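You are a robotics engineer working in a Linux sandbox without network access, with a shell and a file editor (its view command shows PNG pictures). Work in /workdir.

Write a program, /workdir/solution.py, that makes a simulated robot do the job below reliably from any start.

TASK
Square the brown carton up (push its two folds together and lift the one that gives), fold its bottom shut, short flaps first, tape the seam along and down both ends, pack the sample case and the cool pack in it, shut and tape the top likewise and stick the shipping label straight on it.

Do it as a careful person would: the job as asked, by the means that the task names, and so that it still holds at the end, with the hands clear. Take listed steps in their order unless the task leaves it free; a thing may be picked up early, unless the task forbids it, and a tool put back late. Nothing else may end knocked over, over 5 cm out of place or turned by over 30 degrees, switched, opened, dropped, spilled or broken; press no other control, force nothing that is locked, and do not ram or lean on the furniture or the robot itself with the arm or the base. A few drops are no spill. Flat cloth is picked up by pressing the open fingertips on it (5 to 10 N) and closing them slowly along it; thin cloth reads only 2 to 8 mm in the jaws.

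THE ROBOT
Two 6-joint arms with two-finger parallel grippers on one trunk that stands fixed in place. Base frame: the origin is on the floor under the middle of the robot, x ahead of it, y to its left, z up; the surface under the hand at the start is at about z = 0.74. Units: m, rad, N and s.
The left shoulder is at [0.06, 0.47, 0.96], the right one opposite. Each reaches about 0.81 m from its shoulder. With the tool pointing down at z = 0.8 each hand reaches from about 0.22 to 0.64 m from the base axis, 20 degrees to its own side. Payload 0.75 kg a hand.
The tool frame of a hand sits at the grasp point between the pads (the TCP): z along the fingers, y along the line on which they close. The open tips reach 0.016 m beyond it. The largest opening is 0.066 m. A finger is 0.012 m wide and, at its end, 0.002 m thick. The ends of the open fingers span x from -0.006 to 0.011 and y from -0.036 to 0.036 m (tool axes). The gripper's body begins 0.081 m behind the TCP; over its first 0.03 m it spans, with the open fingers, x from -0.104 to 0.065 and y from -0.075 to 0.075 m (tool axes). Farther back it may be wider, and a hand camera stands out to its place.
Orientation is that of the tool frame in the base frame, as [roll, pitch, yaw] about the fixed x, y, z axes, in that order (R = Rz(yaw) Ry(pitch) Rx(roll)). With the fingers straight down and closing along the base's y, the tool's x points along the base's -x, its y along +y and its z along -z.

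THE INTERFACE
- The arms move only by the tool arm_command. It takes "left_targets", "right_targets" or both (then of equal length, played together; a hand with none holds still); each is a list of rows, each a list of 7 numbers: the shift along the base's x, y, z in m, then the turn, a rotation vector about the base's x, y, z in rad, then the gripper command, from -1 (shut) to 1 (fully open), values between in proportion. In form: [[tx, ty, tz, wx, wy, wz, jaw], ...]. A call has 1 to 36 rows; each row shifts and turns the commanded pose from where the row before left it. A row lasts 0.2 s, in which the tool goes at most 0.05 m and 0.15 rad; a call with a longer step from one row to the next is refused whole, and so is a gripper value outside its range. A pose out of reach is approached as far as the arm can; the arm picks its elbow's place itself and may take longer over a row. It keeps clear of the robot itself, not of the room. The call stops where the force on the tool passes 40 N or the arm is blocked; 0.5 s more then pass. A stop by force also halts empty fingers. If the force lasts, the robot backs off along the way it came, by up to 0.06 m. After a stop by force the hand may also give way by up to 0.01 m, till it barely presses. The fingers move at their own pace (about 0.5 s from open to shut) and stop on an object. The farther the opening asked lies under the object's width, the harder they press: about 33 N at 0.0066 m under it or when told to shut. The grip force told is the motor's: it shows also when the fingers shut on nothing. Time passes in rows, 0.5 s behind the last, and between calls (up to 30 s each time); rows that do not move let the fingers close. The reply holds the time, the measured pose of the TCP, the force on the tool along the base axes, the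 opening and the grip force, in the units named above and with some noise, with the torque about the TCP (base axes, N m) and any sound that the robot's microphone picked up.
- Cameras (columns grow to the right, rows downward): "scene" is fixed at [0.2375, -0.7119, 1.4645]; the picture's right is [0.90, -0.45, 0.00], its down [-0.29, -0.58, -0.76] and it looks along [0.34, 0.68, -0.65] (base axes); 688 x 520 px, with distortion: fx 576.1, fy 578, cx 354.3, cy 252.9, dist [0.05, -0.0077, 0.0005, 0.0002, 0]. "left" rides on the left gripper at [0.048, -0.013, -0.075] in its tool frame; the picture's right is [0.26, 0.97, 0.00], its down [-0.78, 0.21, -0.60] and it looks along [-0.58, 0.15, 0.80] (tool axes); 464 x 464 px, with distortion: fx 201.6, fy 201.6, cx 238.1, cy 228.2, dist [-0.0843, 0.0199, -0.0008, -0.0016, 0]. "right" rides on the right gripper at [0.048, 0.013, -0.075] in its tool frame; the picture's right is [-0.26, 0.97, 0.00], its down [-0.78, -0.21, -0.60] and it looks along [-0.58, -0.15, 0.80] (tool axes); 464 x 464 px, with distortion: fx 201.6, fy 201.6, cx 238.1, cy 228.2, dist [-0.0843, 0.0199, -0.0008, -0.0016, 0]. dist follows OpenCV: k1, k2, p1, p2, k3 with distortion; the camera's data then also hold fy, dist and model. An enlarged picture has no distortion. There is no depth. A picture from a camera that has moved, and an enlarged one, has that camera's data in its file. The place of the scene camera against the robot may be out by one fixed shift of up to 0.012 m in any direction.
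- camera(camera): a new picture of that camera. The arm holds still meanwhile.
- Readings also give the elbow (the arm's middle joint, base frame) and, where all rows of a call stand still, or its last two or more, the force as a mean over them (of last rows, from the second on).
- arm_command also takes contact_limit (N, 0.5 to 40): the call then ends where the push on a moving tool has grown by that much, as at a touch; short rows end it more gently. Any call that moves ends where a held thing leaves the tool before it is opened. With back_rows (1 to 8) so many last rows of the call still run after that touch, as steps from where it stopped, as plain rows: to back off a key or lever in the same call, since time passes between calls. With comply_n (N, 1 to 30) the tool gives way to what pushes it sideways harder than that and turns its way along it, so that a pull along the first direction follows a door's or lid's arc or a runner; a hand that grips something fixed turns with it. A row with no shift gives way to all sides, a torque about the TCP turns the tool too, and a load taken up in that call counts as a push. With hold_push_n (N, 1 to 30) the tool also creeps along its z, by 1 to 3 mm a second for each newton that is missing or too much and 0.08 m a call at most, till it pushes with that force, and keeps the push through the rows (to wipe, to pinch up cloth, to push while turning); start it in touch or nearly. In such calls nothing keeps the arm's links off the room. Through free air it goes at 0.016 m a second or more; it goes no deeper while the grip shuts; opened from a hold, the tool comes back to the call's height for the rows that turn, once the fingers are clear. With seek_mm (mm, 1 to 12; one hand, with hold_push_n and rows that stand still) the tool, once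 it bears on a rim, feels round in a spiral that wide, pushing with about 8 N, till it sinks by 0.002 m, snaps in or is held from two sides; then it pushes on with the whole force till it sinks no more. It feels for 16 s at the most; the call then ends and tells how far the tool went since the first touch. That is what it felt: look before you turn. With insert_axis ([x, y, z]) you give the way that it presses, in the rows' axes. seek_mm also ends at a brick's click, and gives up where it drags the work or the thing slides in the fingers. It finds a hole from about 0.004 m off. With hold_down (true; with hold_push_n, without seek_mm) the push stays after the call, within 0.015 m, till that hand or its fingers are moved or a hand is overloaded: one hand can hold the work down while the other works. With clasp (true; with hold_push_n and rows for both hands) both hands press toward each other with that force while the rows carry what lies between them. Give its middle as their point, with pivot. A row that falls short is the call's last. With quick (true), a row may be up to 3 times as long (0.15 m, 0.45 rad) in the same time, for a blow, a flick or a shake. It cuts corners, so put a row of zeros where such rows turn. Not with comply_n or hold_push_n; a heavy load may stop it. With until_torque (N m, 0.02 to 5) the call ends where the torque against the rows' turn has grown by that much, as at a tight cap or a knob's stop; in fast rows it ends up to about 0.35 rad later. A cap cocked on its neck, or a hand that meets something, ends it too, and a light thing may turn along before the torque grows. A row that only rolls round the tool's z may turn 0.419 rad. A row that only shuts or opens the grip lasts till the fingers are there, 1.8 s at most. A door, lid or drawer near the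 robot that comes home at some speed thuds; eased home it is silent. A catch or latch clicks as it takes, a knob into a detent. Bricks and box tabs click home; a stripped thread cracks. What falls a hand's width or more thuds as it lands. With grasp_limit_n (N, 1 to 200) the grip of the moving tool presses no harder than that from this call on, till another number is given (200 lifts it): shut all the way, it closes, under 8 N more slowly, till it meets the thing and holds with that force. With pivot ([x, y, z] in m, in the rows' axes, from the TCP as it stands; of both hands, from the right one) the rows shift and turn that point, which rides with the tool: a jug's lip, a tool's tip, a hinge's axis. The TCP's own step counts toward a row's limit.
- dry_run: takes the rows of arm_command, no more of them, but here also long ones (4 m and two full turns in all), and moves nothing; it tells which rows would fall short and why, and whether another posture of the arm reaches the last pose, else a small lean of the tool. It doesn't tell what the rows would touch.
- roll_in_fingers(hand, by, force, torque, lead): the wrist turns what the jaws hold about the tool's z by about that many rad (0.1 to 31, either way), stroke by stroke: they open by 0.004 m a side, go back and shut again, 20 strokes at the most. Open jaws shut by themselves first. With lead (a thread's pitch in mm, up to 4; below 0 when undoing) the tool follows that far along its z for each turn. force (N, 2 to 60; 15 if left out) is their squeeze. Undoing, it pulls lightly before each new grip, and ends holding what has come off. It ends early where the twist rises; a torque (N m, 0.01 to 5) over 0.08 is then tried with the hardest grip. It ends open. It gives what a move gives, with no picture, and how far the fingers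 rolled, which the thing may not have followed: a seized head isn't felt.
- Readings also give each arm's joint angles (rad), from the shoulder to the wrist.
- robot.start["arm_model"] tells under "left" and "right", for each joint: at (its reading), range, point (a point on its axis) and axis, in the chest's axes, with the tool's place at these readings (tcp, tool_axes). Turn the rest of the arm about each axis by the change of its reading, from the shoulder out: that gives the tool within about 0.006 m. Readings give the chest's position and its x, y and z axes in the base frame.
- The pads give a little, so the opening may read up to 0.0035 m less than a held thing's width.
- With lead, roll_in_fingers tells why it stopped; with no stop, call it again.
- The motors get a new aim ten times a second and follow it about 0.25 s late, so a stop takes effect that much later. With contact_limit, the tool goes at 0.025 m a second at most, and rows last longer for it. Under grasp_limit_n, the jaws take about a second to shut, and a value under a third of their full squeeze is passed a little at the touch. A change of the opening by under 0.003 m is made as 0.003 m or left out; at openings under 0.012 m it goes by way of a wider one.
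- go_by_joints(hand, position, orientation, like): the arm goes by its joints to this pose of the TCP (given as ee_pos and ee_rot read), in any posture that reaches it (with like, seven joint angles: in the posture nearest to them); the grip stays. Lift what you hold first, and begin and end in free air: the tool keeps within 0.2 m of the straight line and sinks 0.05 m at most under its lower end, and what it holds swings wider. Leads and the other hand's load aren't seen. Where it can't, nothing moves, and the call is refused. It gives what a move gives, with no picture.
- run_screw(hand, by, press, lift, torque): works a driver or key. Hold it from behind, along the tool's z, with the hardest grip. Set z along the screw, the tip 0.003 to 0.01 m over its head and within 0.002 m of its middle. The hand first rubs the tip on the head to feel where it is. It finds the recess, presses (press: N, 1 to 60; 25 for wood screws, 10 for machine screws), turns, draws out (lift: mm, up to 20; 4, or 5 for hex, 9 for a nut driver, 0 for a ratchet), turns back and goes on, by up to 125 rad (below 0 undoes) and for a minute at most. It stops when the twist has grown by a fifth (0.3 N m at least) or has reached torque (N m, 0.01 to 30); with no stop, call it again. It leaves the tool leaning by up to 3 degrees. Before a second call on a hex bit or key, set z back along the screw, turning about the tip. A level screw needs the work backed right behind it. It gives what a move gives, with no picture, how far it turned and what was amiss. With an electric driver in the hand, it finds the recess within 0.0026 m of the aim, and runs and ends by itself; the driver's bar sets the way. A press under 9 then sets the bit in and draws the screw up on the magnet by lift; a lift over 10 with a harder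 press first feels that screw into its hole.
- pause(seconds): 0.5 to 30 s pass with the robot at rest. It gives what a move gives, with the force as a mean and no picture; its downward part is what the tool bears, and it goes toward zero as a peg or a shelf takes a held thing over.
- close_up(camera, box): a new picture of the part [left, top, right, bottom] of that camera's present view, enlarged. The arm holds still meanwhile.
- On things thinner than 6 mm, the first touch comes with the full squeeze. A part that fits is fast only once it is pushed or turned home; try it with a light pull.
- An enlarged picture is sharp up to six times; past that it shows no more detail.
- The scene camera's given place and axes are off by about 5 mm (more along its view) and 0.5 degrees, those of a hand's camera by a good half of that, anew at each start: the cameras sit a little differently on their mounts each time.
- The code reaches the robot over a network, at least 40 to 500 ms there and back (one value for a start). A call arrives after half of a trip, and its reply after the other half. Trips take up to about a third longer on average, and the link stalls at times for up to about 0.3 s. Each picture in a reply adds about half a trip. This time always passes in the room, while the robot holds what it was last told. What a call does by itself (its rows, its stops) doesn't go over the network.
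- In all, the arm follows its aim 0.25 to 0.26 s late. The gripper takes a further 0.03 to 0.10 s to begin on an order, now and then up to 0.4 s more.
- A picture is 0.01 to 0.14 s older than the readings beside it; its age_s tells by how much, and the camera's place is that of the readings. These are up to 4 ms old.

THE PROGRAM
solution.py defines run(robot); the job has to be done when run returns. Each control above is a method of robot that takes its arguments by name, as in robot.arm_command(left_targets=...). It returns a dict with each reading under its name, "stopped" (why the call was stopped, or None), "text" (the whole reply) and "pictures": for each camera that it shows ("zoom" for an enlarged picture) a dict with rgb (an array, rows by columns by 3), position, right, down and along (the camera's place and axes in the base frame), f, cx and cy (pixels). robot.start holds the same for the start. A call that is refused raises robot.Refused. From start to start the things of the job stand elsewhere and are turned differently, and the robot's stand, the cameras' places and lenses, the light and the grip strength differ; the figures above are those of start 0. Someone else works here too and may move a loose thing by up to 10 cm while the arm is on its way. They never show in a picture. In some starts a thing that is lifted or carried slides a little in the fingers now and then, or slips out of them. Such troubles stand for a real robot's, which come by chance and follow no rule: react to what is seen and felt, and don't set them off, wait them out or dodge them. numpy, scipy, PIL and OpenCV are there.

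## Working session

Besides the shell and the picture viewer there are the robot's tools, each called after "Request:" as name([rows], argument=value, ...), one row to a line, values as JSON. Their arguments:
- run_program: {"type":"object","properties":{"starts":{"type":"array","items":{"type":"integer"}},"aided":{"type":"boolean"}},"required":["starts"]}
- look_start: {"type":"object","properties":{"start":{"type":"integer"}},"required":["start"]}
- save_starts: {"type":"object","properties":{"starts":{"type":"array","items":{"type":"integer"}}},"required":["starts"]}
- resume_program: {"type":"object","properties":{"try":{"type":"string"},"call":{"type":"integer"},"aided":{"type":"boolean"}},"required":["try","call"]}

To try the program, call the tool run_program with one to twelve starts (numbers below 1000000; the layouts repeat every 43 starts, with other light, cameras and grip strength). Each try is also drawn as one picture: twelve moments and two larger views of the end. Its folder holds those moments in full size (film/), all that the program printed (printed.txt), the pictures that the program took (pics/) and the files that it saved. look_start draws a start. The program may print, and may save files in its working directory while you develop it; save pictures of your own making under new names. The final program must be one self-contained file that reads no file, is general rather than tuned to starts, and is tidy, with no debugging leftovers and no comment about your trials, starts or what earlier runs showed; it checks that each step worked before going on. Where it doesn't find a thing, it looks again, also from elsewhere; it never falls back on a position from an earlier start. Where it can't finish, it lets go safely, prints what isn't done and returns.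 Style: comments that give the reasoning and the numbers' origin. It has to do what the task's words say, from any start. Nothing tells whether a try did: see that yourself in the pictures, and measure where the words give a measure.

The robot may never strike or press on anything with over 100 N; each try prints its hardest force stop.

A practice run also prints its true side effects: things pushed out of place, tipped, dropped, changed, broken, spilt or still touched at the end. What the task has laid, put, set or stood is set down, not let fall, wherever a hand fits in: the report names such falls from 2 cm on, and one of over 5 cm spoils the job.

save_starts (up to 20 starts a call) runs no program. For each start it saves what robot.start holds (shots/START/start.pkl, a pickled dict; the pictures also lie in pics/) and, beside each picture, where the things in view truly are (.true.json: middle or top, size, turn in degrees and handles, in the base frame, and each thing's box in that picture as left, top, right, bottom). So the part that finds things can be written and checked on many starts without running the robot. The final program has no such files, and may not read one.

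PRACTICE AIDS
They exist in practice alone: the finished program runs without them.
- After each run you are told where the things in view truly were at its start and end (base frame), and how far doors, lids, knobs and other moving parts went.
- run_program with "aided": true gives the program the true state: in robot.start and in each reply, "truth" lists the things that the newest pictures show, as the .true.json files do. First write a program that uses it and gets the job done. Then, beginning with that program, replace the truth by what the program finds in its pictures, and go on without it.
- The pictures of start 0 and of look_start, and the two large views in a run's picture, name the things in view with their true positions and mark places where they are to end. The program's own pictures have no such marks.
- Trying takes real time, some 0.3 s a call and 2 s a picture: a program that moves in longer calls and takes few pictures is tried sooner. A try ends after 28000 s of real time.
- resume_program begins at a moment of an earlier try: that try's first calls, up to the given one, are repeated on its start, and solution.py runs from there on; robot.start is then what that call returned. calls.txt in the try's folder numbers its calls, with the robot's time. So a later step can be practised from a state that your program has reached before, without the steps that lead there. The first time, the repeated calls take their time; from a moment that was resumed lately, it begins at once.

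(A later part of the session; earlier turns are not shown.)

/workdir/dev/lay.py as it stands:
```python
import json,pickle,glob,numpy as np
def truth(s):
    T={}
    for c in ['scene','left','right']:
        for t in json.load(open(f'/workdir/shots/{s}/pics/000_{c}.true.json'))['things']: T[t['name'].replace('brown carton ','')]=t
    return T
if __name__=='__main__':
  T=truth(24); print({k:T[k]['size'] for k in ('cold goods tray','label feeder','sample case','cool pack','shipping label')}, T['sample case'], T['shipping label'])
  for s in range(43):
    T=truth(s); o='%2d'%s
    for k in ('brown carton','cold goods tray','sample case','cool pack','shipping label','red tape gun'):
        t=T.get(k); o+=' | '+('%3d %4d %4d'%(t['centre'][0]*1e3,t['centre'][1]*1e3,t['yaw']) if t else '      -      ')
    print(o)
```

```bash
cd /workdir; cat src/30_vision.py; cat dev/lib.py
```

```text
# ---------------------------------------------------------------- seeing
# A thing is a list of convex solids, each (colour, corners), built from a few numbers. It is measured by
# moving those numbers until the solids' outline lies on the edges of that colour in all pictures at once.

# For each colour, the mix of R, G and B in which its edges stand out. With the table taken as white, the
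# differences are blind to shadows on the table.
CONTRAST = dict(card=(1, 0, -1), orange=(1, 0, -1), blue=(-1, 0, 1), red=(1, -2, 1), roll=(1, 0, -1),
                white=(1, 1, 1), black=(-1, -1, -1))
# How far (m, rad) the cameras may be from where they are told to be. A hand: as in Arm.fault; the wrist joints
# are off by degrees. The scene camera: a shift and a turn. On top of that, from one picture to the next: SLIP.
FAULT = dict(hand=np.r_[rad([1.3, 0.5, 0.5, 2.5, 2.5, 3]), [0.007] * 3, [0.0015] * 3, [rad(0.4)] * 3],
             scene=np.repeat([0.01, rad(0.6)], 3))
SLIP = dict(hand=np.repeat([0.001, rad(0.25)], 3), scene=np.repeat([0.0005, rad(0.03)], 3))
SAMPLE_STEP = 5         # px between the samples along an outline
EDGE_NOISE = 1.0        # px; more than a single edge's, as neighbouring samples err together


def given_pose(picture):
    return Pose(picture['position'], np.column_stack([picture[k] for k in ('right', 'down', 'along')]))


class Eye:
    """A camera: what carries it, its place on that, and the colour that the table has in its pictures."""

    def __init__(self, name, part, arm=None, told=nudged(np.zeros(6))):
        self.name, self.part, self.arm, self.kind = name, part, arm, 'hand' if arm else 'scene'
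        self.told = self.mount = told
        self.white = None


class Optics:
    """The three cameras, and all that is known of their faults: one vector with its covariance."""

    def __init__(self, arms, told):
        self.eye = {h: Eye(h, slice(15 * i, 15 * i + 15), arms[h], told[h]) for i, h in enumerate(HANDS)}
        self.eye['scene'] = Eye('scene', slice(30, 36))
        self.fault = np.zeros(36)
        self.unknown = np.diag(np.concatenate([FAULT[e.kind] for e in self.eye.values()]) ** 2)
        # The faults are such that a hand pointing down over the table is within some millimetres of its reading.
        rows = []
        for h, arm in arms.items():
            q = arm.solve(Pose(V(0.4, 0.15 * arm.side, 0.85), frame(-Z, x=-X)))
            rows.append(np.zeros((3, 36)))
            rows[-1][:, self.eye[h].part] = V(*[arm.tool(q, d).p - arm.tool(q).p for d in 1e-5 * np.eye(15)]).T / 1e-5
        J = np.vstack(rows) / 0.004
        self.covariance = self.unknown = np.linalg.inv(np.linalg.inv(self.unknown) + J.T @ J)

    def forget(self):
        self.covariance = self.unknown
        self.adopt(np.zeros(36))

    def learn(self, fit):
        """Keep what a fit has shown. A little is forgotten each time, as the faults also depend on the posture."""
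        self.covariance = fit.covariance + 0.002 * self.unknown
        self.adopt(fit.fault)

    def adopt(self, fault):
        self.fault = fault
        for eye in self.eye.values():
            if eye.arm:
                arm = eye.arm
                arm.fault = self.fault[eye.part]
                arm.goal = arm.tool(arm.q).but(jaw=arm.goal.jaw, push=arm.goal.push)


class View:
    """One picture, without distortion and sorted into colours."""

    def __init__(self, optics, name, picture):
        self.optics, self.eye = optics, optics.eye[name]
        self.raw = given_pose(picture) @ self.eye.told.inv()
        self.q = self.eye.arm.unchain(self.raw, self.eye.arm.q) if self.eye.arm else None
        self.f, self.c = V(picture['f'], picture.get('fy', picture['f'])), V(picture['cx'], picture['cy'])
        rgb = np.asarray(picture['rgb'], np.uint8)
        if 'dist' in picture:
            K = V((self.f[0], 0, self.c[0]), (0, self.f[1], self.c[1]), (0, 0, 1))
            rgb = cv2.undistort(rgb, K, V(*picture['dist']))
        self.size = V(*rgb.shape[1::-1])
        self.place()
        if self.eye.white is None:
            self.eye.white = self.table_colour(rgb)
        self.rgb = ((rgb + 1.0) / self.eye.white).astype(np.float32)
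        self.masks = self.sort_colours()

    def carried(self, fault):
        return self.eye.arm.tool(self.q, fault) if self.eye.arm else self.raw @ nudged(fault)

    def place(self, fault=None, slip=np.zeros(6)):
        self.carrier = self.carried((self.optics.fault if fault is None else fault)[self.eye.part]) @ nudged(slip)
        self.camera = self.carrier @ self.eye.mount

    def sway(self):
        """How each fault shifts and turns what carries the camera, in its own axes."""
        fault, sway = self.optics.fault[self.eye.part], np.zeros((6, 36))
        back = self.carried(fault).inv()
        moved = [back @ self.carried(fault + d) for d in 1e-4 * np.eye(len(fault))]
        sway[:, self.eye.part] = V(*[np.r_[m.p, rotvec(m.R)] for m in moved]).T / 1e-4
        return sway

    def project(self, points):
        d = (points - self.camera.p) @ self.camera.R
        return self.c + self.f * d[..., :2] / np.maximum(d[..., 2:], 0.02), d[..., 2]

    def sees(self, uv, depth, border=3):
        return (depth > 0.03) & (uv > border).all(-1) & (uv < self.size - 1 - border).all(-1)

    def on_level(self, uv, z):
        d = np.concatenate([(uv - self.c) / self.f, np.ones(uv.shape[:-1] + (1,))], -1) @ self.camera.R.T
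        return self.camera.p + d * (z - self.camera.p[2]) / np.minimum(d[..., 2:], -0.05)

    def table_colour(self, rgb):
        """The commonest pale colour where the table must be."""
        x, y = np.meshgrid(np.arange(0.27, 0.75, 0.008), np.arange(-0.5, 0.6, 0.008))
        uv, depth = self.project(np.column_stack([x.ravel(), y.ravel(), np.full(x.size, TABLE)]))
        u, v = uv[self.sees(uv, depth)].astype(int).T
        p = cv2.blur(rgb, (5, 5))[v, u] + 1.0
        tint = np.log(p[:, ::2] / p[:, 1:2])
        pale = (p[:, 1] > 80) & (np.abs(tint - (-0.11, -0.03)) < 0.23).all(1)
        if pale.sum() < 100:
            raise Trouble('the %s camera does not see the table' % self.eye.name)
        p, tint = p[pale], tint[pale]
        near = np.linalg.norm(tint[::10, None] - tint, axis=2) < 0.03
        return np.median(p[near[(near @ p[:, 1]).argmax()]], 0)

    def sort_colours(self):
        """Tints are log(R/G) and log(B/G): card (0.33, -0.43), tape (0.5, -0.9), sample case (0.75, -1.0),
        gun (1.1, -0.2), cool pack (-0.2, 0.15), label (0.12, -0.1); the robot is dark and nearly grey."""
        R, G, B = cv2.split(cv2.GaussianBlur(self.rgb, (0, 0), 0.8) + 0.01)
        r, b, top = np.log(R / G), np.log(B / G), np.maximum(np.maximum(R, G), B)
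        warm = (r - b > 0.52) & (R - B > 0.07)
        red = (r > 0.25) & (r + b > 0.28) & (R > 0.1)
        orange = warm & ~red & (r > 0.59 - np.maximum(0, b + 0.75) * 0.35)
        card = warm & ~red & ~orange & (r > 0.2)
        masks = dict(card=card, orange=orange, red=red, roll=red | warm & (r - b > 0.98),
                     blue=(b - r > 0.17) & (b > 0.03) & (top > 0.2), white=(top > 0.85) & (r > 0.05) & ~warm,
                     black=(top < 0.36) & ~warm, dim=(top < 0.5) & ~warm)
        for colour, mask in masks.items():
            square = np.ones((7, 7) if colour == 'dim' else (3, 3), np.uint8)       # blurred edges look dim too
            mask = cv2.morphologyEx(cv2.morphologyEx(mask.astype(np.uint8), cv2.MORPH_OPEN, square), cv2.MORPH_CLOSE, square)
            if colour in ('orange', 'blue', 'white'):       # these have print on them
                cv2.drawContours(mask, cv2.findContours(mask, cv2.RETR_EXTERNAL, cv2.CHAIN_APPROX_SIMPLE)[0], -1, 1, -1)
            masks[colour] = mask
        return masks

    def blank(self, solids):
        """Take these solids for part of the robot, whatever colour they reflect."""
        cover = cv2.dilate(sum(self.draw(solids).values()), np.ones((13, 13), np.uint8))
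        self.masks = {colour: mask | cover if colour == 'dim' else mask & ~cover for colour, mask in self.masks.items()}

    def hidden(self, colour):
        """Where the robot may be in the way. White and black things are told by brightness alone."""
        return self.masks['dim'] * (colour not in ('white', 'black')) & ~self.masks[colour]

    def draw(self, solids, scale=1.0):
        """For each colour, the part of the picture that the solids cover."""
        covers = {}
        for colour, corners in solids:
            cover = covers.setdefault(colour, np.zeros((self.size[::-1] * scale).astype(int), np.uint8))
            uv, depth = self.project(corners)
            if depth.max() > 0.03:
                cv2.fillConvexPoly(cover, cv2.convexHull((uv * scale * 8).astype(np.int32)), 1, shift=3)
        return covers

    def outline(self, solids):
        """Samples of the outline: their colours, the weights of the corners that they lie between, their places
        in the picture and the way out."""
        corners = np.vstack([c for _, c in solids])
        at, _ = self.project(corners)
        first, hulls, samples = 0, [], []
        for colour, own in solids:
            i = first + cv2.convexHull(at[first:first + len(own)].astype(np.float32), returnPoints=False)[:, 0]
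            j = np.roll(i, -1)
            lengths = np.linalg.norm(at[j] - at[i], axis=1)
            normals = (at[j] - at[i])[:, ::-1] * (1, -1) / (lengths[:, None] + 1e-9)
            hulls.append((colour, normals, (normals * at[i]).sum(1)))
            for a, b, normal, count in zip(i, j, normals, np.minimum(80, lengths / SAMPLE_STEP + 0.5).astype(int)):
                samples += [(len(hulls) - 1, a, b, (k + 0.5) / count, *normal) for k in range(count)]
            first += len(own)
        samples = V(*samples).reshape(-1, 6)
        (owner, a, b), share, out = samples[:, :3].astype(int).T, samples[:, 3], samples[:, 4:]
        colours = np.array([colour for colour, _ in solids])[owner]
        weights = np.eye(first)[a] * (1 - share[:, None]) + np.eye(first)[b] * share[:, None]
        uv, depth = self.project(weights @ corners)
        keep = self.sees(uv, depth, 5)
        for colour, normals, limits in hulls:
            for beyond in (0.1, 3):
                keep &= (colours != colour) | ((uv + beyond * out) @ normals.T > limits).any(1)
        return colours[keep], weights[keep], uv[keep], out[keep]

    def edges(self, colour, uv, out, reach):
        """How far outward of each sample the colour ends (nan: nowhere near), and which samples can be judged."""
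        t = np.arange(-reach - 3, reach + 4)
        line = uv[:, None] + t[:, None] * out[:, None]
        inside, hidden = sample(self.masks[colour], line) > 0, sample(self.hidden(colour), line, 1) > 0
        ends = inside[:, 2:-4] & inside[:, 3:-3] & ~inside[:, 4:-2] & ~inside[:, 6:] & ~hidden[:, 5:-1] & ~hidden[:, 6:]
        cost = np.where(ends, np.abs(t[3:-3] + 0.5), np.inf)
        rough = t[3:-3][cost.argmin(1)] + 0.5
        # To a fraction of a pixel: the middle of the contrast's fall.
        s = np.arange(-3.5, 4)
        line = uv[:, None] + (rough[:, None] + s)[..., None] * out[:, None]
        fall = np.maximum(0, -np.diff(sample(self.rgb, line, smooth=True) @ V(*CONTRAST[colour]), axis=1)) ** 2 + 1e-12
        offset = np.where(ends.any(1), rough + fall @ (s[1:] - 0.5) / fall.sum(1), np.nan)
        behind = sum(sample(self.masks[c], uv - 3 * out) for c in ('card', 'orange', 'blue') if c != colour) * ~inside[:, reach]
        return offset, ~hidden[:, reach:reach + 7].any(1) & (behind == 0)


def table_edge(views):
    """The x at which the table begins; its edge runs across in front of the robot."""
    xs, ys = np.arange(0.17, 0.4, 0.002), np.arange(-0.45, 0.3, 0.005)
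    points = np.stack([*np.meshgrid(xs, ys, indexing='ij'), np.full((len(xs), len(ys)), TABLE)], -1)
    count = 0
    for view in views:
        uv, depth = view.project(points)
        R, G, B = np.log(sample(view.rgb, uv, smooth=True) + 0.01).transpose(2, 0, 1)
        count = count + (view.sees(uv, depth) & (G > -0.5) & (np.abs(R - G) < 0.08) & (np.abs(B - G) < 0.08)).sum(1)
    rise = [count[k:k + 6].sum() - 2 * count[k - 6:k].sum() for k in range(6, len(xs) - 6)]
    return xs[6 + int(np.argmax(rise))]


def sample(image, uv, beyond=0, smooth=False):
    flat = uv.reshape(-1, 1, 2).astype(np.float32)
    if not len(flat):
        return np.zeros(uv.shape[:-1] + image.shape[2:])
    parts = [cv2.remap(image, flat[k:k + 30000], None, cv2.INTER_LINEAR if smooth else cv2.INTER_NEAREST, borderValue=beyond)
             for k in range(0, len(flat), 30000)]
    return np.concatenate(parts).reshape(uv.shape[:-1] + image.shape[2:])


class Fit:
    """The numbers of a shape that suit the pictures best, how sure each is, and how much of the outline was met.
    The cameras' faults and slips are solved for as well, unless the shape is fixed to the hand that looks."""

    def __init__(self, shape, guess, spread, views, reaches=(20, 12, 8, 5, 3, 3), in_hand=False):
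        optics, n = views[0].optics, len(guess)
        start = np.r_[guess, optics.fault, np.zeros(6 * len(views))]
        prior = np.linalg.inv(block_diag(np.diag(V(*spread) ** 2), optics.covariance,
                                         *[np.diag(SLIP[view.eye.kind] ** 2) for view in views]))
        sways = [np.hstack([view.sway(), np.eye(6 * len(views))[6 * i:6 * i + 6]]) * (not in_hand) for i, view in enumerate(views)]
        state = start
        for reach in reaches:
            for view, slip in zip(views, state[n + 36:].reshape(-1, 6)):
                view.place(state[n:n + 36], slip)
            J, offsets, judged, colours = self.measure(shape, state[:n], views, sways, reach)
            J, e, step = J[np.isfinite(offsets)], offsets[np.isfinite(offsets)], 0 * state
            # Edges that belong to something else lose their weight round by round.
            for scale in (reach, reach / 2, reach / 4):
                w = 1 / (1 + ((e - J @ step) / scale) ** 2) / max(EDGE_NOISE, reach / 2) ** 2
                normal = prior + J.T @ (w[:, None] * J)
                step = np.linalg.solve(normal, J.T @ (w * e) - prior @ (state - start))
            state = state + step
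        covariance = np.linalg.inv(normal)
        self.x, self.spread = state[:n], np.sqrt(np.diag(covariance)[:n])
        self.fault, self.covariance = state[n:n + 36], covariance[n:n + 36, n:n + 36]
        met = (np.abs(np.nan_to_num(offsets, nan=9)) < 2.5) & judged
        self.met, self.share = met.sum(), met.sum() / max(1, judged.sum())
        self.each_met = min((met & (colours == colour)).sum() for colour, _ in shape(self.x))

    @staticmethod
    def measure(shape, x, views, sways, reach):
        """For each sample of the outline: how it moves with each unknown, the edge's offset, if that counts, its colour."""
        solids = shape(x)
        corners = np.vstack([c for _, c in solids])
        moves = [(np.vstack([c for _, c in shape(x + d)]) - corners) / 1e-4 for d in 1e-4 * np.eye(len(x))]
        found = [(np.zeros((0, len(x) + sways[0].shape[1])), np.zeros(0), np.zeros(0, bool), np.zeros(0, str))]
        for view, sway in zip(views, sways):
            colours, weights, uv, out = view.outline(solids)
            camera, carrier, points = view.camera, view.carrier, weights @ corners
            depth = (points - camera.p) @ camera.R[:, 2]
            slope = np.column_stack([out * view.f, -(out * (uv - view.c)).sum(1)]) / depth[:, None] @ camera.R.T
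            J = np.column_stack([(slope * (weights @ move)).sum(1) for move in moves]
                                + [-np.hstack([slope @ carrier.R, np.cross(points - carrier.p, slope) @ carrier.R]) @ sway])
            for colour in sorted(set(colours)):
                mine = colours == colour
                found.append((J[mine], *view.edges(colour, uv[mine], out[mine], reach), colours[mine]))
        return map(np.concatenate, zip(*found))


def search(shape, guess, views, yaws):
    """A rough place from nothing: the shape is tried on every patch of its colour, at each of the yaws, and the
    best tries are shifted and turned until they cover the most of that colour and the least of anything else."""
    solids, gains, tries = shape(V(*guess)), [], []
    colour = solids[0][0]
    for view in views:
        view.place()
        size = tuple((view.size / 4).astype(int))
        gains.append({c: cv2.resize(2.0 * view.masks[c] + view.hidden(c) - 1, size, interpolation=cv2.INTER_AREA)
                      for c in {c for c, _ in solids}})
        _, _, stats, centres = cv2.connectedComponentsWithStats(view.masks[colour])
        for k in 1 + np.argsort(-stats[1:, 4])[:3]:
            for yaw in yaws:
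                middles = [p.mean(0) for c, p in shape(V(0, 0, yaw, *guess[3:])) if c == colour]
                for middle in middles if len(middles) < 3 else [np.mean(middles, 0)]:
                    x, y, _ = view.on_level(centres[k], middle[2]) - middle
                    if stats[k, 4] > 60 and 0.1 < x < 0.9 and abs(y) < 0.8:
                        tries.append(V(x, y, yaw, *guess[3:]))

    def gain(x):
        solids = shape(x)
        return sum(g[c][cover > 0].sum() for view, g in zip(views, gains) for c, cover in view.draw(solids, 0.25).items())

    def climb(x):
        best = gain(x)
        for step in (0.04, 0.02, 0.01, 0.005):
            moves = [s * d for d in np.eye(len(x))[:3] * V(step, step, 6 * step)[:, None] for s in (1, -1)]
            for _ in range(8):
                value, k = max((gain(x + d), k) for k, d in enumerate(moves))
                if value <= best:
                    break
                best, x = value, x + moves[k]
        return best, x

    return [x for _, x in sorted(map(climb, sorted(tries, key=gain)[-3:]), key=lambda t: -t[0])]


import pickle,sys,glob,json,time
from PIL import Image
for f in sorted(glob.glob('/workdir/src/[1-8]*.py')): exec(open(f).read())
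np.set_printoptions(precision=2, suppress=True, linewidth=200)
sys.path.insert(0,'/workdir/dev')
from lay import truth
def states(run):
    S=pickle.load(open(f'/workdir/runs/{run}/states.pkl','rb')); return {k:pickle.loads(v) for k,v in S.items()}
def P_(v): return Pose(*v[1:])
def raw(rep,h): return Pose(rep[h+'_ee_pos'], Rotation.from_euler('xyz', rep[h+'_ee_rot']).as_matrix())
def load(f):
    c=json.load(open(f[:-4]+'.json')); c={k:(np.array(v) if isinstance(v,list) else v) for k,v in c.items()}
    c['rgb']=np.array(Image.open(f).convert('RGB')); return c
def shot(s): return pickle.load(open(f'/workdir/shots/{s}/start.pkl','rb'))
ST=shot(0)
TOLD={h:raw(ST,h).inv()@given_pose(ST['pictures'][h]) for h in HANDS}
def optics_of(st):
    arms={h:Arm(h) for h in HANDS}
    for h,a in arms.items(): a.q=np.delete(st[h+'_joint angles'],2); a.goal=raw(st,h).but(jaw=1)
    O=Optics(arms,{h:raw(st,h).inv()@given_pose(st['pictures'][h]) for h in HANDS})
    for n,p in st['pictures'].items(): View(O,n,p)
    return O
def run_views(run,O=None):
    """all pictures of a run: (call number, View, reply before)"""
    S=states(run); H=pickle.load(open(f'/workdir/runs/{run}/hist.pkl','rb')); n0=max(S)-len(H)
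    if O is None: O=optics_of({**S[0]['reply'],'pictures':{n:load(f'/workdir/runs/{run}/pics/000_{n}.png') for n in ('scene','left','right')}})
    F=[f for f in sorted(glob.glob(f'/workdir/runs/{run}/pics/*.png')) if '/000_' not in f]; out=[]
    for i,(name,k,r) in enumerate(H):
        if name in('camera','close_up'):
            f=F.pop(0); st=S[n0+i]
            for h in HANDS: O.eye[h].arm.q=np.delete(st['reply'][h+'_joint angles'],2)
            w=View(O,k['camera'],load(f)); w.n=n0+i+1; w.T=S[n0+i+1]['T']; w.file=f; w.reply=st['reply']; out.append(w)
    return O,out
def overlay(view,solids,k=1,crop=False,reach=3):
    im=cv2.resize((view.rgb*175).clip(0,255).astype(np.uint8),None,fx=k,fy=k)
    col,w,uv,out=view.outline(solids)
    for c in set(col):
        m=col==c; off,j=view.edges(c,uv[m],out[m],reach)
        for p,o,jj in zip(uv[m],off,j):
            cv2.circle(im,tuple((((p+.5)*k-.5)*8).astype(int).tolist()),9,(0,255,0) if abs(o)<2.5 else (255,0,255) if jj else (80,80,255),-1,cv2.LINE_AA,3)
    if crop and len(uv):
        c=(uv.min(0)+uv.max(0))/2*k; h=(uv.max(0)-uv.min(0)).max()*k*.6+8; im=cv2.getRectSubPix(im,(int(2*h),int(2*h)),tuple(map(float,c)))
    return im
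def sheet(ims,cols=4,w=400,labels=None):
    T=[]
    for i,im in enumerate(ims):
        f=w/max(im.shape[:2]); t=np.zeros((w,w,3),np.uint8); r=cv2.resize(im,None,fx=f,fy=f,interpolation=cv2.INTER_AREA)[:w,:w]; t[:r.shape[0],:r.shape[1]]=r
        if labels: cv2.putText(t,str(labels[i]),(3,14),0,.5,(255,255,0),1,cv2.LINE_AA)
        T.append(t)
    while len(T)%cols: T.append(T[0]*0)
    Image.fromarray(np.vstack([np.hstack(T[i:i+cols]) for i in range(0,len(T),cols)])).save('/workdir/pics/s.png')
PAL=dict(dim=(70,70,70),black=(0,0,0),card=(190,140,70),roll=(255,255,0),orange=(255,100,0),red=(200,0,0),blue=(0,100,255),white=(255,255,255))
def classes(view):
    im=np.full(view.rgb.shape,160,np.uint8)
    for k,c in PAL.items(): im[view.masks[k]>0]=c
    return im
def calibrated(s,pin=True):
    O,W=run_views(f'069_start{s}'); t=W[-1].T['brown carton']; g=V(*t['centre'][:2],rad(t['yaw']),rad(2))
    for h in HANDS:
        o=np.median([Fit(lambda v:fingers(w.carrier@Pose(v,np.eye(3)),.066),ZERO,[.003]*3,[w],(12,8,5,3,3),True).x for w in W if w.eye.name==h],0); O.eye[h].mount=O.eye[h].told.but(shift=-o)
    O.learn(Fit(tube,g,[1e-3,1e-3,.005,1e-4],W[:1]+W[3:],(30,30,20,12,8,5,3,3)))
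    for w in W: w.place()
    return O,W
def crop(w,p,half,im=None):
    uv,d=w.project(np.asarray(p)[None]); h=half*w.f[0]/d[0]
    return cv2.resize(cv2.getRectSubPix((w.rgb*175).clip(0,255).astype(np.uint8) if im is None else im,(int(2*h),int(2*h)),tuple(map(float,uv[0]))),(400,400),interpolation=cv2.INTER_CUBIC)
import types
def register():
    m=sys.modules.setdefault('sol',types.ModuleType('sol'))
    for k,v in list(globals().items()):
        if isinstance(v,type): setattr(m,k,v)
register()
def rundir(r): return glob.glob('/workdir/runs/'+r+'*')[0]
def looks(r): return [pickle.loads(l) for l in pickle.load(open(rundir(r)+'/looks.pkl','rb'))]
def hist(r): return pickle.load(open(rundir(r)+'/hist.pkl','rb'))
def state(r,i): return pickle.loads(pickle.load(open(rundir(r)+'/states.pkl','rb'))[i])
def pic_file(r,n):
    """file of the picture taken by call n"""
    F=[f for f in sorted(glob.glob(rundir(r)+'/pics/*.png'),key=lambda f:int(f.split('/')[-1].split('_')[0])) if '/000_' not in f]
    N=[m for m,name,k,_ in hist(r) if name in('camera','close_up')]
    return F[len(F)-len(N)+N.index(n)]
def look_views(r,l):
    O=l['optics']; W=[]
    for name,n,q in l['pictures']:
        if q is not None: O.eye[name].arm.q=q
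        W.append(View(O,name,load(pic_file(r,n))))
    return W
def job(r,i):
    b=Job.__new__(Job); b.__dict__.update(state(r,i)); b.fixtures=ROOM+b.fixtures[-1:]; return b
```

```bash
cd /workdir; cat src/40_cell.py; cat src/70_tape.py | head -c 29000
```

```text
# ---------------------------------------------------------------- finding things and getting to them

CAMERAS = ('scene',) + HANDS
CAMERA = V(0.048, 0, -0.075)
# Outermost points of the gripper's body in tool axes: finger rail, the block opposite the camera, camera, wrist.
BODY = V(*[(x, s * y, z) for s in (-1, 1) for x, y, z in (
    (0.02, 0.075, -0.081), (-0.02, 0.075, -0.081), (0, 0.075, -0.111), (-0.104, 0.025, -0.081), (-0.06, 0.025, -0.081),
    (-0.104, 0.025, -0.13), (0.065, 0.025, -0.065), (0.065, 0.025, -0.11), (0.03, 0.035, -0.15), (-0.03, 0.035, -0.15))])
FOREARM_RADIUS = 0.04
# Boxes (pose, half size) that are always there: the table, the trunk and the arms' feet on it. The robot's own parts
# include the 2 cm that it keeps off them, as dry_run shows.
TRUNK_FRONT = 0.202
ROOM = [(placed(0.72, 0, 0.24, 0), V(0.5, 1, 0.5)), (placed(0, 0, 0.41, 0), V(TRUNK_FRONT, 0.7, 0.415))] + [
    (placed(0.06, y, 0.83, 0), V(*half)) for y in (-0.47, 0.47) for half in ((0.135, 0.1, 0.025), (0.108, 0.085, 0.09))]
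# Ways of looking at something, unlike each other: tilt, azimuth from the arm's own direction, roll (degrees).
GAZES = [(35, -45, 180), (20, 0, 90), (40, 45, 180), (30, 0, -90), (45, 0, 180), (40, -40, 120), (40, 40, -120),
         (10, 0, 180), (55, 0, 180), (50, -30, 0), (50, 30, 0)]
SWEEP = [V(x, y, TABLE) for y in (-0.1, 0.2, -0.45) for x in (0.55, 0.35)]
# Margins are in rad of a joint or in tenths of a metre. A roomy one is as good as any; the boxes and the joints'
# ends are set with a little to spare, so a tight one still does.
ROOMY, TIGHT = 0.25, -0.04


def gaze(target, distance, R):
    """The tool pose whose camera looks along R's z at the target, in the part of the picture beyond the fingers."""
    tool = R @ ry(rad(16))
    return Pose(target - distance * R[:, 2] - tool @ CAMERA, tool, OPEN)


HOME = {h: gaze(V(0.38, y, TABLE), 0.4, lean(25, azimuth, -1)) for h, y, azimuth in (('left', 0.09, -50), ('right', -0.27, 50))}


def leaflet(foot):
    """The room that the leaflet may take up, leaning back from a line along the table."""
    return Pose(V(foot, -0.25, TABLE), ry(rad(26))) @ placed(0.1, 0, 0.15, 0), V(0.1, 0.35, 0.15)


def other(h):
    return HANDS[1 - HANDS.index(h)]


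def apart(a, b):
    """How far the rim of a thing as large as the carton has moved between two poses."""
    return norm(a.p - b.p) + 0.1 * norm(rotvec(a.R @ b.R.T))


class Cell(Rig):
    """The robot with its cameras, and what it knows of the things on the table."""

    def __init__(self, robot):
        super().__init__(robot)
        self.optics = Optics(self.arm, {h: self.raw(h).inv() @ given_pose(robot.start['pictures'][h]) for h in HANDS})
        self.carton, self.gun, self.label = Carton('carton'), Gun('tape gun'), FedLabel('shipping label')
        self.pack = Item('cool pack', 'blue', (0.14, 0.052, 0.034), 0.006)
        self.case = Item('sample case', 'orange', (0.13, 0.052, 0.054), 0.0025)
        self.things = [self.carton, self.pack, self.case, self.gun, self.label]
        self.fixtures, self.edge, self.gazes = ROOM, 0.2, 0

    # ---- keeping clear

    def cloud(self, h, q, jaw, tips=True):
        """Points on the arm and on what it holds, with the room that each needs around it."""
        arm = self.arm[h]
        half, (_, joints, _) = (jaw + 1) * 0.0165, arm.chain(q)
        points = [BODY, [(x, s * (half + y), z) for s in (-1, 1) for x, y, z in (
            (-0.015, 0.028, -0.06), (0.035, 0.028, -0.06), (-0.012, 0.018, -0.03), (0.02, 0.018, -0.03), (0.004, 0, TIP))[:4 + tips]]]
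        if arm.held and tips:
            thing, grasp = arm.held
            points += [grasp.inv() @ block(V(*middle), V(*size)) for middle, size in thing.boxes]
        points = arm.tool(q) @ np.vstack(points)
        forearm = joints[3] + np.linspace(0, 0.8, 5)[:, None] * (joints[2] - joints[3])
        return np.vstack([points, forearm]), np.r_[np.zeros(len(points)), np.full(5, FOREARM_RADIUS)]

    def gaps(self, clouds, skip=()):
        """For each cloud, its distance from the room and from the things that are not skipped."""
        skip = list(skip) + [arm.held[0] for arm in self.arm.values() if arm.held]
        # The leaflet stands behind the line of the label feeder, and behind the gun should that have rolled so far.
        boxes = self.fixtures + [leaflet(max(0.61, self.label.x[0], self.gun.x[0] + 0.08))]
        boxes += [box for thing in self.things if thing.seen and thing not in skip for box in thing.bounds()]
        points, radii = map(np.array, zip(*clouds))
        beyond = np.array([np.abs((points - pose.p) @ pose.R) - half for pose, half in boxes])
        return (np.linalg.norm(np.maximum(beyond, 0), axis=-1) + np.minimum(beyond.max(-1), 0) - radii).min(axis=(0, 2))

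    def gap_to_partner(self, h, clouds):
        """For each cloud, its distance from the other arm, less the 2 cm that the robot keeps between them."""
        partner = self.arm[other(h)]
        points, radii = self.cloud(partner.name, partner.q, partner.goal.jaw)
        return V(*[(cdist(p, points) - r[:, None] - radii).min() - 0.02 for p, r in clouds])

    def rate(self, h, way, skip=(), bend=None):
        """The least margin along a way, and the joint angles to begin it in. Only the fingertips, what they hold
        and the skipped things may touch anything. bend, 1 or -1, is the way the wrist has to be bent; it is not
        flipped while the hand holds something."""
        arm, way = self.arm[h], dense(way)
        first, bend = arm.solve(way[0]), np.sign(arm.q[4]) if arm.held else bend
        qs, margin = max((arm.follow(way, q) for q in (first, flipped(first)) if bend in (None, np.sign(q[4]))),
                         key=lambda t: min(t[1], ROOMY) - 0.02 * (t[0][0, 4] * arm.q[4] < 0))
        jaws = [arm.goal.jaw if pose.jaw is None else pose.jaw for pose in way]
        gap = self.gaps([self.cloud(h, q, jaw, tips=False) for q, jaw in zip(qs, jaws)], skip).min()
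        return min(margin, 10 * gap, ROOMY), qs[0]

    def room_at(self, h, thing, ways, bend=None):
        """The margin on the best of some ways, given in the axes of a thing."""
        return max(self.rate(h, [thing.pose @ pose for pose in way], [thing], bend)[0] for way in ways)

    def travel(self, h, pose, q=None):
        """Go to a pose in free air by the first of some routes that keeps clear of everything."""
        arm = self.arm[h]
        q = self.rate(h, [pose])[1] if q is None else q
        jaw = arm.goal.jaw if pose.jaw is None else pose.jaw
        home, best = arm.solve(HOME[h]), (-np.inf, None)

        def rising(q, steps):
            return [q] + [np.clip(arm.solve(arm.tool(q).but(shift=0.05 * k * Z), q), Q_LOW + 0.1, Q_HIGH - 0.1) for k in range(1, steps + 1)]

        # At home with the wrist flipped, the forearm and the hand are rolled nearly to their ends.
        rolled = V(*home[:3], np.copysign(2.8, arm.q[3] + q[3]), -home[4], np.copysign(2.8, arm.q[5] + q[5]))
        # By way of home a long thing would swing round and pivot in the fingers.
        vias = [[]] + [[via] for via in (home, rolled) if not arm.held or arm.held[0] is not self.gun and via[4] * q[4] > 0]
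        for via, (up, down) in product(vias, sorted(product((0, 1, 2, 4), (0, 1, 3)), key=sum)):
            stops = rising(arm.q, up) + via + rising(q, down)[::-1]
            qs = [arm.q] + [a + (b - a) * k / n for a, b in zip(stops, stops[1:])
                            for n in [int(np.abs(b - a).max() / 0.08) + 1] for k in range(1, n + 1)]
            clouds = [self.cloud(h, w, jaw) for w in qs]
            gaps = np.minimum(self.gaps(clouds), self.gap_to_partner(h, clouds))
            # Close to its ends a route need be no clearer than they are.
            along = np.r_[0, np.cumsum([np.abs(b[0] - a[0]).max() for a, b in zip(clouds, clouds[1:])])]
            # Where the wrist flips, the robot picks its own way.
            needed = np.where(np.abs(np.array(qs)[:, 4]) < 0.25, 0.05, 0.025)
            needed = np.minimum(needed, np.minimum(gaps[0] + 0.1 * along, gaps[-1] + 0.1 * (along[-1] - along))) - 0.004
            best = max(best, ((gaps - needed).min(), qs), key=lambda t: t[0])
            if best[0] >= 0:
                break
        if best[0] < -0.025:
            raise Trouble('there is no free way for the %s hand' % h)
        self.swing(h, best[1][1:], jaw)
        self.trim(h)

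    def rest(self, *hands):
        for h in hands:
            if apart(self.goal(h), HOME[h]) > 0.03 and not self.arm[h].held:
                self.travel(h, HOME[h])

    def let_go(self):
        """Stop pushing and draw back; the right hand first, as the left one may be holding the carton for it."""
        for h in HANDS[::-1]:
            arm = self.arm[h]
            if arm.held and self.width(h) < arm.held[0].thickness - 0.006:
                self.release(h, 0.066)
            if apart(self.goal(h), HOME[h]) > 0.03:
                here = self.read(h).but(jaw=SHUT if arm.held else jaw_for(min(0.066, self.width(h) + 0.02)))
                with suppress(Trouble):
                    self.move({h: [here, here.but(shift=0.13 * Z if arm.held else -0.05 * here.R[:, 2])]}, step=0.012)
                self.trim(h)
        self.rest(*HANDS[::-1])

    # ---- holding

    def hold(self, h, thing, grasp, weight=2.0, middle=ZERO, point=ZERO):
        """From now on the hand's moves allow for the thing's weight and bulk, and it pushes with that point of it."""
        arm = self.arm[h]
        arm.held, arm.load, arm.point = (thing, grasp), (weight, grasp.inv() @ middle), grasp.inv() @ point

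    def release(self, h, width):
        arm = self.arm[h]
        arm.held, arm.load, arm.point = None, (0.0, ZERO), TIP * Z
        self.grip(h, jaw_for(width))

    def check_grip(self, h, thing):
        if abs(self.width(h) - thing.thickness) > 0.006:
            self.release(h, 0.066)
            raise Trouble('the %s is not in the %s hand' % (thing.name, h))

    def measure_held(self, h, spread):
        """See how the thing in a hand has slid and turned. spread: how far it may have, in the tool's axes."""
        arm, view = self.arm[h], self.view(h)
        thing, grasp = arm.held
        self.check_grip(h, thing)
        view.blank(fingers(view.carrier, self.width(h)))
        # The gun's roll is left out: it is too like the card behind it.
        for pitch in (0, 2, -2, 4, -4):
            fit = Fit(lambda d: thing.shape_at(view.carrier @ nudged(d) @ grasp.inv())[:2], V(0, 0, 0, 0, pitch * spread[4], 0),
                      spread, [view], (40, 30, 20, 12, 8, 5, 3, 3), in_hand=True)
            if fit.share >= 0.5:
                arm.held, arm.point = (thing, grasp @ nudged(fit.x).inv()), nudged(fit.x) @ arm.point
                return True
        return False

    # ---- looking

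    def view(self, name):
        return View(self.optics, name, self.call('camera', camera=name)['pictures'][name])

    def view_from_elsewhere(self, h, target, distance=0.3):
        """A picture of the target from the next place that the hand can get to, or None."""
        bearing = deg(np.arctan2(*(target - self.arm[h].shoulder)[1::-1]))
        for _ in GAZES:
            tilt, azimuth, roll = GAZES[self.gazes % len(GAZES)]
            pose = gaze(target, distance, lean(tilt, bearing + azimuth) @ rz(rad(roll)))
            margin, q = self.rate(h, [pose])
            self.gazes += 1
            cloud = self.cloud(h, q, OPEN)
            if margin > 0.15 and cloud[0][:, 2].min() > TABLE + 0.11 and self.gaps([cloud]) > 0.03 and self.gap_to_partner(h, [cloud]) > 0.06:
                self.travel(h, pose, q)
                return self.view(h)
        return None

    def measure(self, thing, views, reaches=(20, 12, 8, 5, 3, 3), least=0):
        """Fit a thing to the pictures, where it is expected or else wherever it shows. Tells the share of its
        outline that was met, or 0 if it was not found."""
        def guesses():
            yield from [thing.x] * thing.seen
            for x in thing.guesses():
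                yield from search(thing.shape, x, views, x[2] + thing.turns)

        for guess in guesses():
            fit = Fit(thing.shape, guess, thing.loose, views, reaches)
            # Each of its colours has to show: the gun's handle alone would fit either way round.
            if fit.share >= max(least, thing.least_share) and fit.met >= 30 and fit.each_met >= 8 and fit.spread[2] < rad(2.5):
                thing.x, thing.seen = fit.x, True
                self.optics.learn(fit)
                return fit.share
        return 0

    def look(self, thing, cameras=CAMERAS):
        return self.measure(thing, [self.view(name) for name in cameras])

    def find(self, thing, cameras=CAMERAS):
        """Look from where the cameras are, then from around the thing's last place, then all over the table.
        Tells if the first look was enough."""
        if self.look(thing, cameras):
            return True
        if any(self.goal(h).push.any() for h in HANDS):      # that hand must not wander off to look
            raise Trouble('the %s does not look as it should' % thing.name)
        for target in [thing.pose.p] * 2 * thing.seen + SWEEP:
            views = []
            for h in HANDS:
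                if not self.arm[h].held:
                    views.append(self.view_from_elsewhere(h, target))
                    self.rest(h)
            views = [view for view in views if view] + [self.view('scene')]
            if self.measure(thing, views) or any(self.measure(thing, [view], least=0.85) for view in views[:-1]):
                return False
        raise Trouble('the %s is not to be found' % thing.name)

    def confirm(self, thing, cameras=CAMERAS):
        """A last look just before touching a thing, as someone may have moved it while the hand was on its way."""
        before = thing.pose
        if self.look(thing, cameras) and apart(before, thing.pose) > 0.015:
            raise Trouble('the %s has been moved' % thing.name)

    def survey(self):
        """Find everything. The flat carton, seen by each hand in several postures, shows the cameras' faults."""
        for _ in range(3):
            self.rest(*HANDS)
            views = [self.view(name) for name in CAMERAS]
            rough = (30, 30, 20, 12, 8, 5, 3, 3)
            if not any(self.measure(self.carton, [view], rough) for view in views):
                self.find(self.carton)
            for h in HANDS:
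                own = list(filter(None, [self.view_from_elsewhere(h, self.carton.pose.p) for _ in range(3)]))
                self.rest(h)
                views += own
                # The fingers in the picture show where the camera sits on the hand.
                eye = self.optics.eye[h]
                eye.mount = eye.told
                shifts = [Fit(lambda x: fingers(view.carrier.but(shift=view.carrier.R @ x), self.width(h)), ZERO, [0.003] * 3,
                              [view], (12, 8, 5, 3, 3), in_hand=True).x for view in views if view.eye is eye]
< truncated lines 269-436 >
...1] + 180, 360)), 1 - gun.overturned]

    def retrieve_gun(self):
        """Dropped, the gun may roll to where it cannot be stood up, and it may land on its wrong side."""
        gun, goal = self.gun, self.gun_place or GUN_SPOT
        for _ in range(7):
            if apart(gun.pose, goal) > 0.035:
                self.tow_gun(goal)
            elif gun.overturned:
                self.turn_gun_over()
            else:
                return
            self.find(gun, ('right', 'scene'))
        raise Trouble('the tape gun cannot be got back to its place')

    def take_gun(self):
        gun, take = self.gun, GUN_GRASP.but(jaw=jaw_for(0.05))

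        def ways():
            return {turn: [take.but(shift=0.1 * Z), take] + [gun.pose.inv() @ pose for pose in way[::2] + way[-1:]]
                    for turn, way in gun_ways(gun.pose, GUN_GRASP).items()}

        if self.gun_place:      # it has left the hand
            self.find(gun)
        astray = gun.overturned or self.gun_place and apart(gun.pose, self.gun_place) > 0.1
        if astray or self.room_at('right', gun, ways().values(), 1) < TIGHT:
            self.retrieve_gun()
        turn = self.approach(gun, lambda: gun.pose, ('right', 'scene'), bend=1, right=ways())['right']
        self.settle(dict(right=gun.pose @ take.but(shift=0.05 * Z)))
        self.confirm(gun, ('right', 'scene'))
        self.ease('right', gun.pose @ take)
        self.grip('right', SHUT)
        self.check_grip('right', gun)
        self.gun_place, way = self.gun_place or gun.pose, gun_ways(gun.pose, GUN_GRASP)[turn]
        self.hold_gun(GUN_GRASP, False)
        self.move(dict(right=way[:-1]), step=0.02, turn=0.08)
        self.hold_gun(GUN_GRASP, True)
        self.move(dict(right=way[-2].but(shift=0.04 * Z)))
        self.check_gun(GUN_SLIP)

    def check_gun(self, spread):
        if not self.measure_held('right', spread) or abs(rotvec(GUN_PLANE.T @ self.arm['right'].held[1].R)[1]) > rad(16):
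            raise Trouble('the tape gun has slipped out of its plane')

    def carry_low(self, end):
        """The deeper the gun falls, the farther it rolls. So it comes down as close beside the carton as there is room,
        and goes the rest of the way just over the table."""
        beside = (self.carton.pose.p + V(0.04, -0.16, 0) - end @ self.arm['right'].point) * V(1, 1, 0)
        for share in (1, 0.8, 0.6, 0.3, 0):
            low = end.but(shift=share * beside)
            way = [low.but(shift=(self.carton.rim.p[2] - TABLE - 0.015) * Z), low, end]
            margin, q = self.rate('right', way)
            if margin > 0.1 and self.gaps([self.cloud('right', self.arm['right'].solve(low, q), SHUT)]) > 0.018:
                break
        self.travel('right', way[0], q)
        self.move(dict(right=way[1:]), step=0.04)

    def return_gun(self):
        gun, arm = self.gun, self.arm['right']
        if self.gun_place and not arm.held:
            self.find(gun)
            self.retrieve_gun()
        if self.gun_place and arm.held:
            self.measure_held('right', GUN_SLIP)
            ways = gun_ways(self.gun_place, arm.held[1])
            turn = max(ways, key=lambda turn: min(self.rate('right', ways[turn][::-2])[0], 0.15))
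            self.carry_low(ways[turn][-2].but(shift=0.04 * Z))
            self.measure_held('right', GUN_SLIP)
            way = gun_ways(self.gun_place, arm.held[1])[turn][-2::-1]
            self.settle(dict(right=way[0].but(shift=0.02 * Z)))
            self.move(dict(right=way[0]), step=0.005)
            self.hold_gun(arm.held[1], False)
            self.move(dict(right=way[1:]), step=0.02, turn=0.08)
            # Relieved of its weight it comes straight in the fingers again, so it is looked at anew and slid home.
            self.measure_held('right', GUN_SLIP)
            self.settle(dict(right=self.gun_place @ arm.held[1]), 0.004, step=0.01, turn=0.06)
            self.release('right', 0.055)
            gun.put(self.gun_place)
            self.move(dict(right=self.goal('right').but(shift=0.1 * Z)))
            self.find(gun, ('right', 'scene'))
            if gun.overturned or apart(gun.pose, self.gun_place) > 0.035:
                raise Trouble('the tape gun is not back in its place')
        self.gun_place = None

    def gun_at(self, x, z, slope, push=(0, 0), twist=0):
        """The tool's pose for the roller's axis at (x, z) from the rim, twisted on about the grip by some degrees.
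        A gun that has slipped out of its plane is turned back into it as far as the wrist allows."""
        arm, rim = self.arm['right'], self.carton.rim
        seam = placed(*(rim @ (V(x, 0, z) + self.bias)), np.clip(rim.yaw, rad(-5), 0))
        gun, slip = seam.R @ ry(-rad(slope)) @ np.column_stack([-Z, X, -Y]), rotvec(arm.held[1].R @ GUN_PLANE.T)
        for share in (1, 0.66, 0.33, 0):
            R = gun @ rot(slip * V(share, share, 1)) @ GUN_PLANE
            pose = Pose(seam.p - R @ (arm.held[1].inv() @ Gun.roller), rot(seam.R @ Y * rad(twist)) @ R, SHUT,
                        seam.R @ V(push[0], 0, push[1]))
            if arm.follow([pose], arm.q)[1] > 0.04:
                break
        return pose

    def wall_force(self, wall, idle):
        """How hard the roller presses on a short wall, from the wrist's torque and the roller's lever below the grip."""
        arm = self.arm['right']
        return OUTWARD[wall][0] * (idle - self.twist('right')) / -(self.gun_at(0, 0, SLOPE[wall]).R @ arm.point)[2]

    def find_wall(self, wall, z):
        """Bring the roller up to a short wall, see how the gun has yielded, and reckon from where the roller is then.
        A weak grip may yield all the way without the touch showing. Tells the idle torque."""
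        end, arm, torques = OUTWARD[wall][0], self.arm['right'], []
        self.settle(dict(right=self.gun_at(end * (WALL + 0.015), z, SLOPE[wall])), step=0.008)
        for gap in np.arange(0.012, -0.013, -0.003):
            self.move(dict(right=self.gun_at(end * (WALL + gap), z, SLOPE[wall])))
            torques.append(self.twist('right'))
            if self.wall_force(wall, np.median(torques)) > 0.9:
                break
        self.check_gun(GUN_CREEP)
        self.bias = V((self.carton.rim.inv() @ self.read('right') @ arm.point)[0] - end * WALL, *self.bias[1:])
        return np.median(torques)

    def roll_on_wall(self, wall, heights):
        """Press the roller on a short wall and roll through the heights. The tape takes from 4 N on, and the handle
        gives in the fingers by up to 25 degrees, so the hand twists on until the roller presses with 5 N. The soft arm
        is kept in its place meanwhile, and with it the roller. Tells the least force, and the last twist and shift."""
        end, idle, twist, shift, forces, paying_out = OUTWARD[wall][0], self.find_wall(wall, heights[0]), 0, ZERO, [], False
        for z in heights:
            for push in [5] * 2 if forces else [2, 4] + [5] * 10:
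                pose = self.gun_at(end * WALL, z, SLOPE[wall], (-end * push, 0), end * twist)
                self.move(dict(right=pose.but(shift=shift)), step=0.005, turn=0.06)
                shift = np.clip(shift + 0.7 * (pose.p - self.read('right').p), -0.012, 0.012)
                force, paying_out = self.wall_force(wall, idle), paying_out or self.heard('rip')
                if force > 4.9 or twist >= 28:
                    break
                if force < 1.5 and twist > 7:
                    raise Trouble('the roller has come off the wall')
                twist += 1.5 if push < 5 or forces else 3
            forces.append(force)
        if not paying_out:
            raise Trouble('no tape is heard coming off the roll')
        return min(forces), end * twist, shift

    def roll_on_top(self, stops, level):
        """A millimetre makes 2 N here, so the level is taken from where the hand comes to rest. The push bends
        the arm 4 mm to the right."""
        for last, x in zip(stops[:1] + stops, stops):
            pose = self.gun_at(x, level, 3, (0, -10)).but(shift=0.004 * Y)
            self.move(dict(right=pose), step=0.008)
            level += self.read('right').p[2] - pose.p[2]
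            if abs(level - TOP) > 0.012 or last - x > 0.025 and not self.heard('rip'):
                raise Trouble('the roller lays no tape on the seam')
        return level

    def run_tape(self):
        carton, at = self.carton, self.gun_at
        tilt = 48 if carton.stance == 'legs' else 42

        def over_seam(azimuth, z, force=0):
            # The nearer finger comes down 17 mm inside the end of its flap.
            x = -0.0845 - 0.033 * np.sin(rad(azimuth))
            return tip_at(V(x, 0, z + 0.006 * np.sin(rad(tilt))), lean(tilt, azimuth), OPEN, -force * Z)

        def straddle(z, force=0):
            return carton.rim @ over_seam(azimuth, z, force)

        def beside(z, force=0, y=0.05):
            return carton.rim @ tip_at(V(0.02, y, z + 0.0045), lean(48, -75, -1), SHUT, -force * Z)

        def go(step, **ways):
            self.move(ways, step=step, turn=0.06)

        # With a finger on each, the left hand holds the long flaps shut and the carton in its place. It points
        # along the seam as nearly as the arm's length allows.
        ways = {a: [over_seam(a, 0.1).but(shift=0.03 * Y), over_seam(a, 0.055), over_seam(a, 0)] for a in (-28, -32, -36, -40)}
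        azimuth = max(ways, key=lambda a: min(self.rate('left', [carton.rim @ pose for pose in ways[a]], [carton])[0], 0.03))
        self.approach(carton, lambda: carton.rim, ('scene', 'left'), left={azimuth: ways[azimuth]})
        self.settle(dict(left=straddle(0.055)))
        go(0.005, left=[straddle(z, force) for z, force in ((0.025, 3), (0.012, 6), (0.003, 8), (0.002, 14))])
        if self.read('left').p[2] > self.goal('left').p[2] + 0.008:
            raise Trouble('the long flaps do not shut')
        carton.expect(upper=(90, 1))
        self.confirm(carton, ('scene', 'left'))
        go(0.005, left=self.goal('left').but(push=carton.rim.R @ V(3, 0, -14)))

        # The hanging gun sags by 4 mm less than the arm's model says, and it swings some 5 mm to the left on the far wall.
        self.bias = V(0, -0.005, -0.004)
        way = [at(0.145, -0.04, 0).but(shift=-0.1 * Y), at(0.14, -0.05, 0), at(WALL, -0.05, 0, twist=20), at(WALL, 0, 0, twist=20),
               at(0.1, TOP, 0), at(-0.1, TOP, 3), at(-0.13, TOP, 55), at(-0.125, -0.06, 55, twist=-20), at(-WALL, -0.06, 28)]
        self.travel('right', way[0], self.rate('right', way, [carton])[1])
        self.settle(dict(right=at(0.142, -DROP, 0)), step=0.015)
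        self.check_gun(GUN_SLIP)
        far, _, _ = self.roll_on_wall(FAR, np.linspace(-DROP, -0.006, 4))

        # The roller cannot climb round an edge under load, so it is lifted round.
        go(0.005, right=[at(WALL, -0.003, 0), at(WALL, TOP + 0.008, 0)], left=self.goal('left').but(push=-14 * Z))
        self.check_gun(GUN_SLIP)
        self.bias = self.bias * V(1, 0, 1)
        self.settle(dict(right=at(0.093, TOP + 0.008, 0)))
        level = self.roll_on_top((0.093, 0.093, 0.09, 0.06, 0.03, 0, -0.057 - 0.066 * np.sin(rad(azimuth))), TOP)

        # The tape holds the flaps now; the left hand makes way and holds the carton from the side.
        self.move(dict(left=[straddle(0.002), straddle(0.04), straddle(0.08).but(shift=0.14 * Y, jaw=SHUT)]))
        way = [beside(0.08, y=0.13), beside(0.02), beside(0)]
        self.travel('left', way[0], self.rate('left', way, [carton])[1])
        self.settle(dict(left=way[1]))
        go(0.005, left=[beside(0.002), beside(0.002, 16)])
        level = self.roll_on_top((-0.07, -0.097), level)
        go(0.005, right=[at(-0.097, level, 3), at(-0.102, level + 0.006, 3)])
        self.bias = self.bias + (level - TOP) * Z
        go(0.03, right=[at(-0.115, TOP + 0.008, 35), at(-0.133, TOP, 55)])
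        self.check_gun(GUN_CREEP)
        near, twist, shift = self.roll_on_wall(NEAR, np.linspace(-0.012, -DROP, 4))

        # Raising the handle brings the blade against the wall.
        for slope in (42, 36, 30, 25, 20):
            go(0.03, right=at(-WALL, -DROP, slope, (3, 0), twist + 2).but(shift=shift))
            if self.heard('snap'):
                break
        go(0.015, right=at(-0.15, -0.05, 30))
        if min(far, near) < 4.2:
            raise Trouble('the tape has not been pressed on the end walls')

    def tape_seam(self):
        if self.arm['right'].held:      # a run that went wrong may have wrenched it in the fingers
            self.return_gun()
        self.bring(self.on_table(BENCH), 0.018, 6)
        self.take_gun()
        self.run_tape()
        self.let_go()
        # Without tape the long flaps spring back to 50 degrees.
        self.carton.expect(upper=(90, (0.5, 0.5, 10, 10)))
        self.find(self.carton, ('scene', 'left'))
        if self.carton.upper[LEFT:].min() < 70:
            raise Trouble('the tape does not hold the flaps')
        self.carton.expect(upper=(90, 0.5))

    def lacks_tape(self, wall):
        """Look at the upper 4 cm of a short wall, in four bands. On tape, log(R/G) is 0.14 or more above that of the card
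        on both sides of it; the card itself varies by 0.05 at most."""
        rim, end = self.carton.rim, OUTWARD[wall][0]
        middle = V(end * (LENGTH / 2 + BOARD), 0, -0.024)
        for distance, tilt, azimuth, roll in product((0.14, 0.2), (40, 30), (140, 125) if wall == FAR else (0, 25), (90, -90, 0)):
            pose = gaze(rim @ middle, distance, lean(tilt, azimuth) @ rz(rad(roll)))
            margin, q = self.rate('right', [pose])
            if margin > 0.1 and self.gaps([self.cloud('right', q, OPEN)]) > 0.015:
                break
        else:
            raise Trouble('the hand has no room to look at the end wall')
        self.travel('right', pose, q)
        view = self.view('right')
        spots = V(*[(0, y + dy, z + dz) for z, y, dy, dz in product(
            (0.012, 0.004, -0.004, -0.012), (-0.044, 0, 0.044), np.linspace(-0.008, 0.008, 9), np.linspace(-0.003, 0.003, 5))])
        u, v = np.clip(view.project(rim @ (middle + spots))[0], 0, view.size - 1).astype(int).T
        R, G, B = view.rgb[v, u].reshape(4, 3, -1, 3).mean(2).T
        tint, on_carton = np.log(R / G), (np.log(R / B) > 0.45).all(0)
        return (on_carton & (tint[1] - tint[::2].max(0) < 0.07)).any()

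    def check_tape(self):
        """If an end wall has stayed bare, the seam is taped once more."""
        if self.arm['right'].held:
            self.return_gun()
        for mended in (False, True):
            self.find(self.carton, ('scene', 'left'))
            bare = self.lacks_tape(FAR) or self.lacks_tape(NEAR)
            self.rest('right')
            if not bare:
                return
            if not mended:
                self.tape_seam()
                self.return_gun()
        raise Trouble('an end wall is bare')
```

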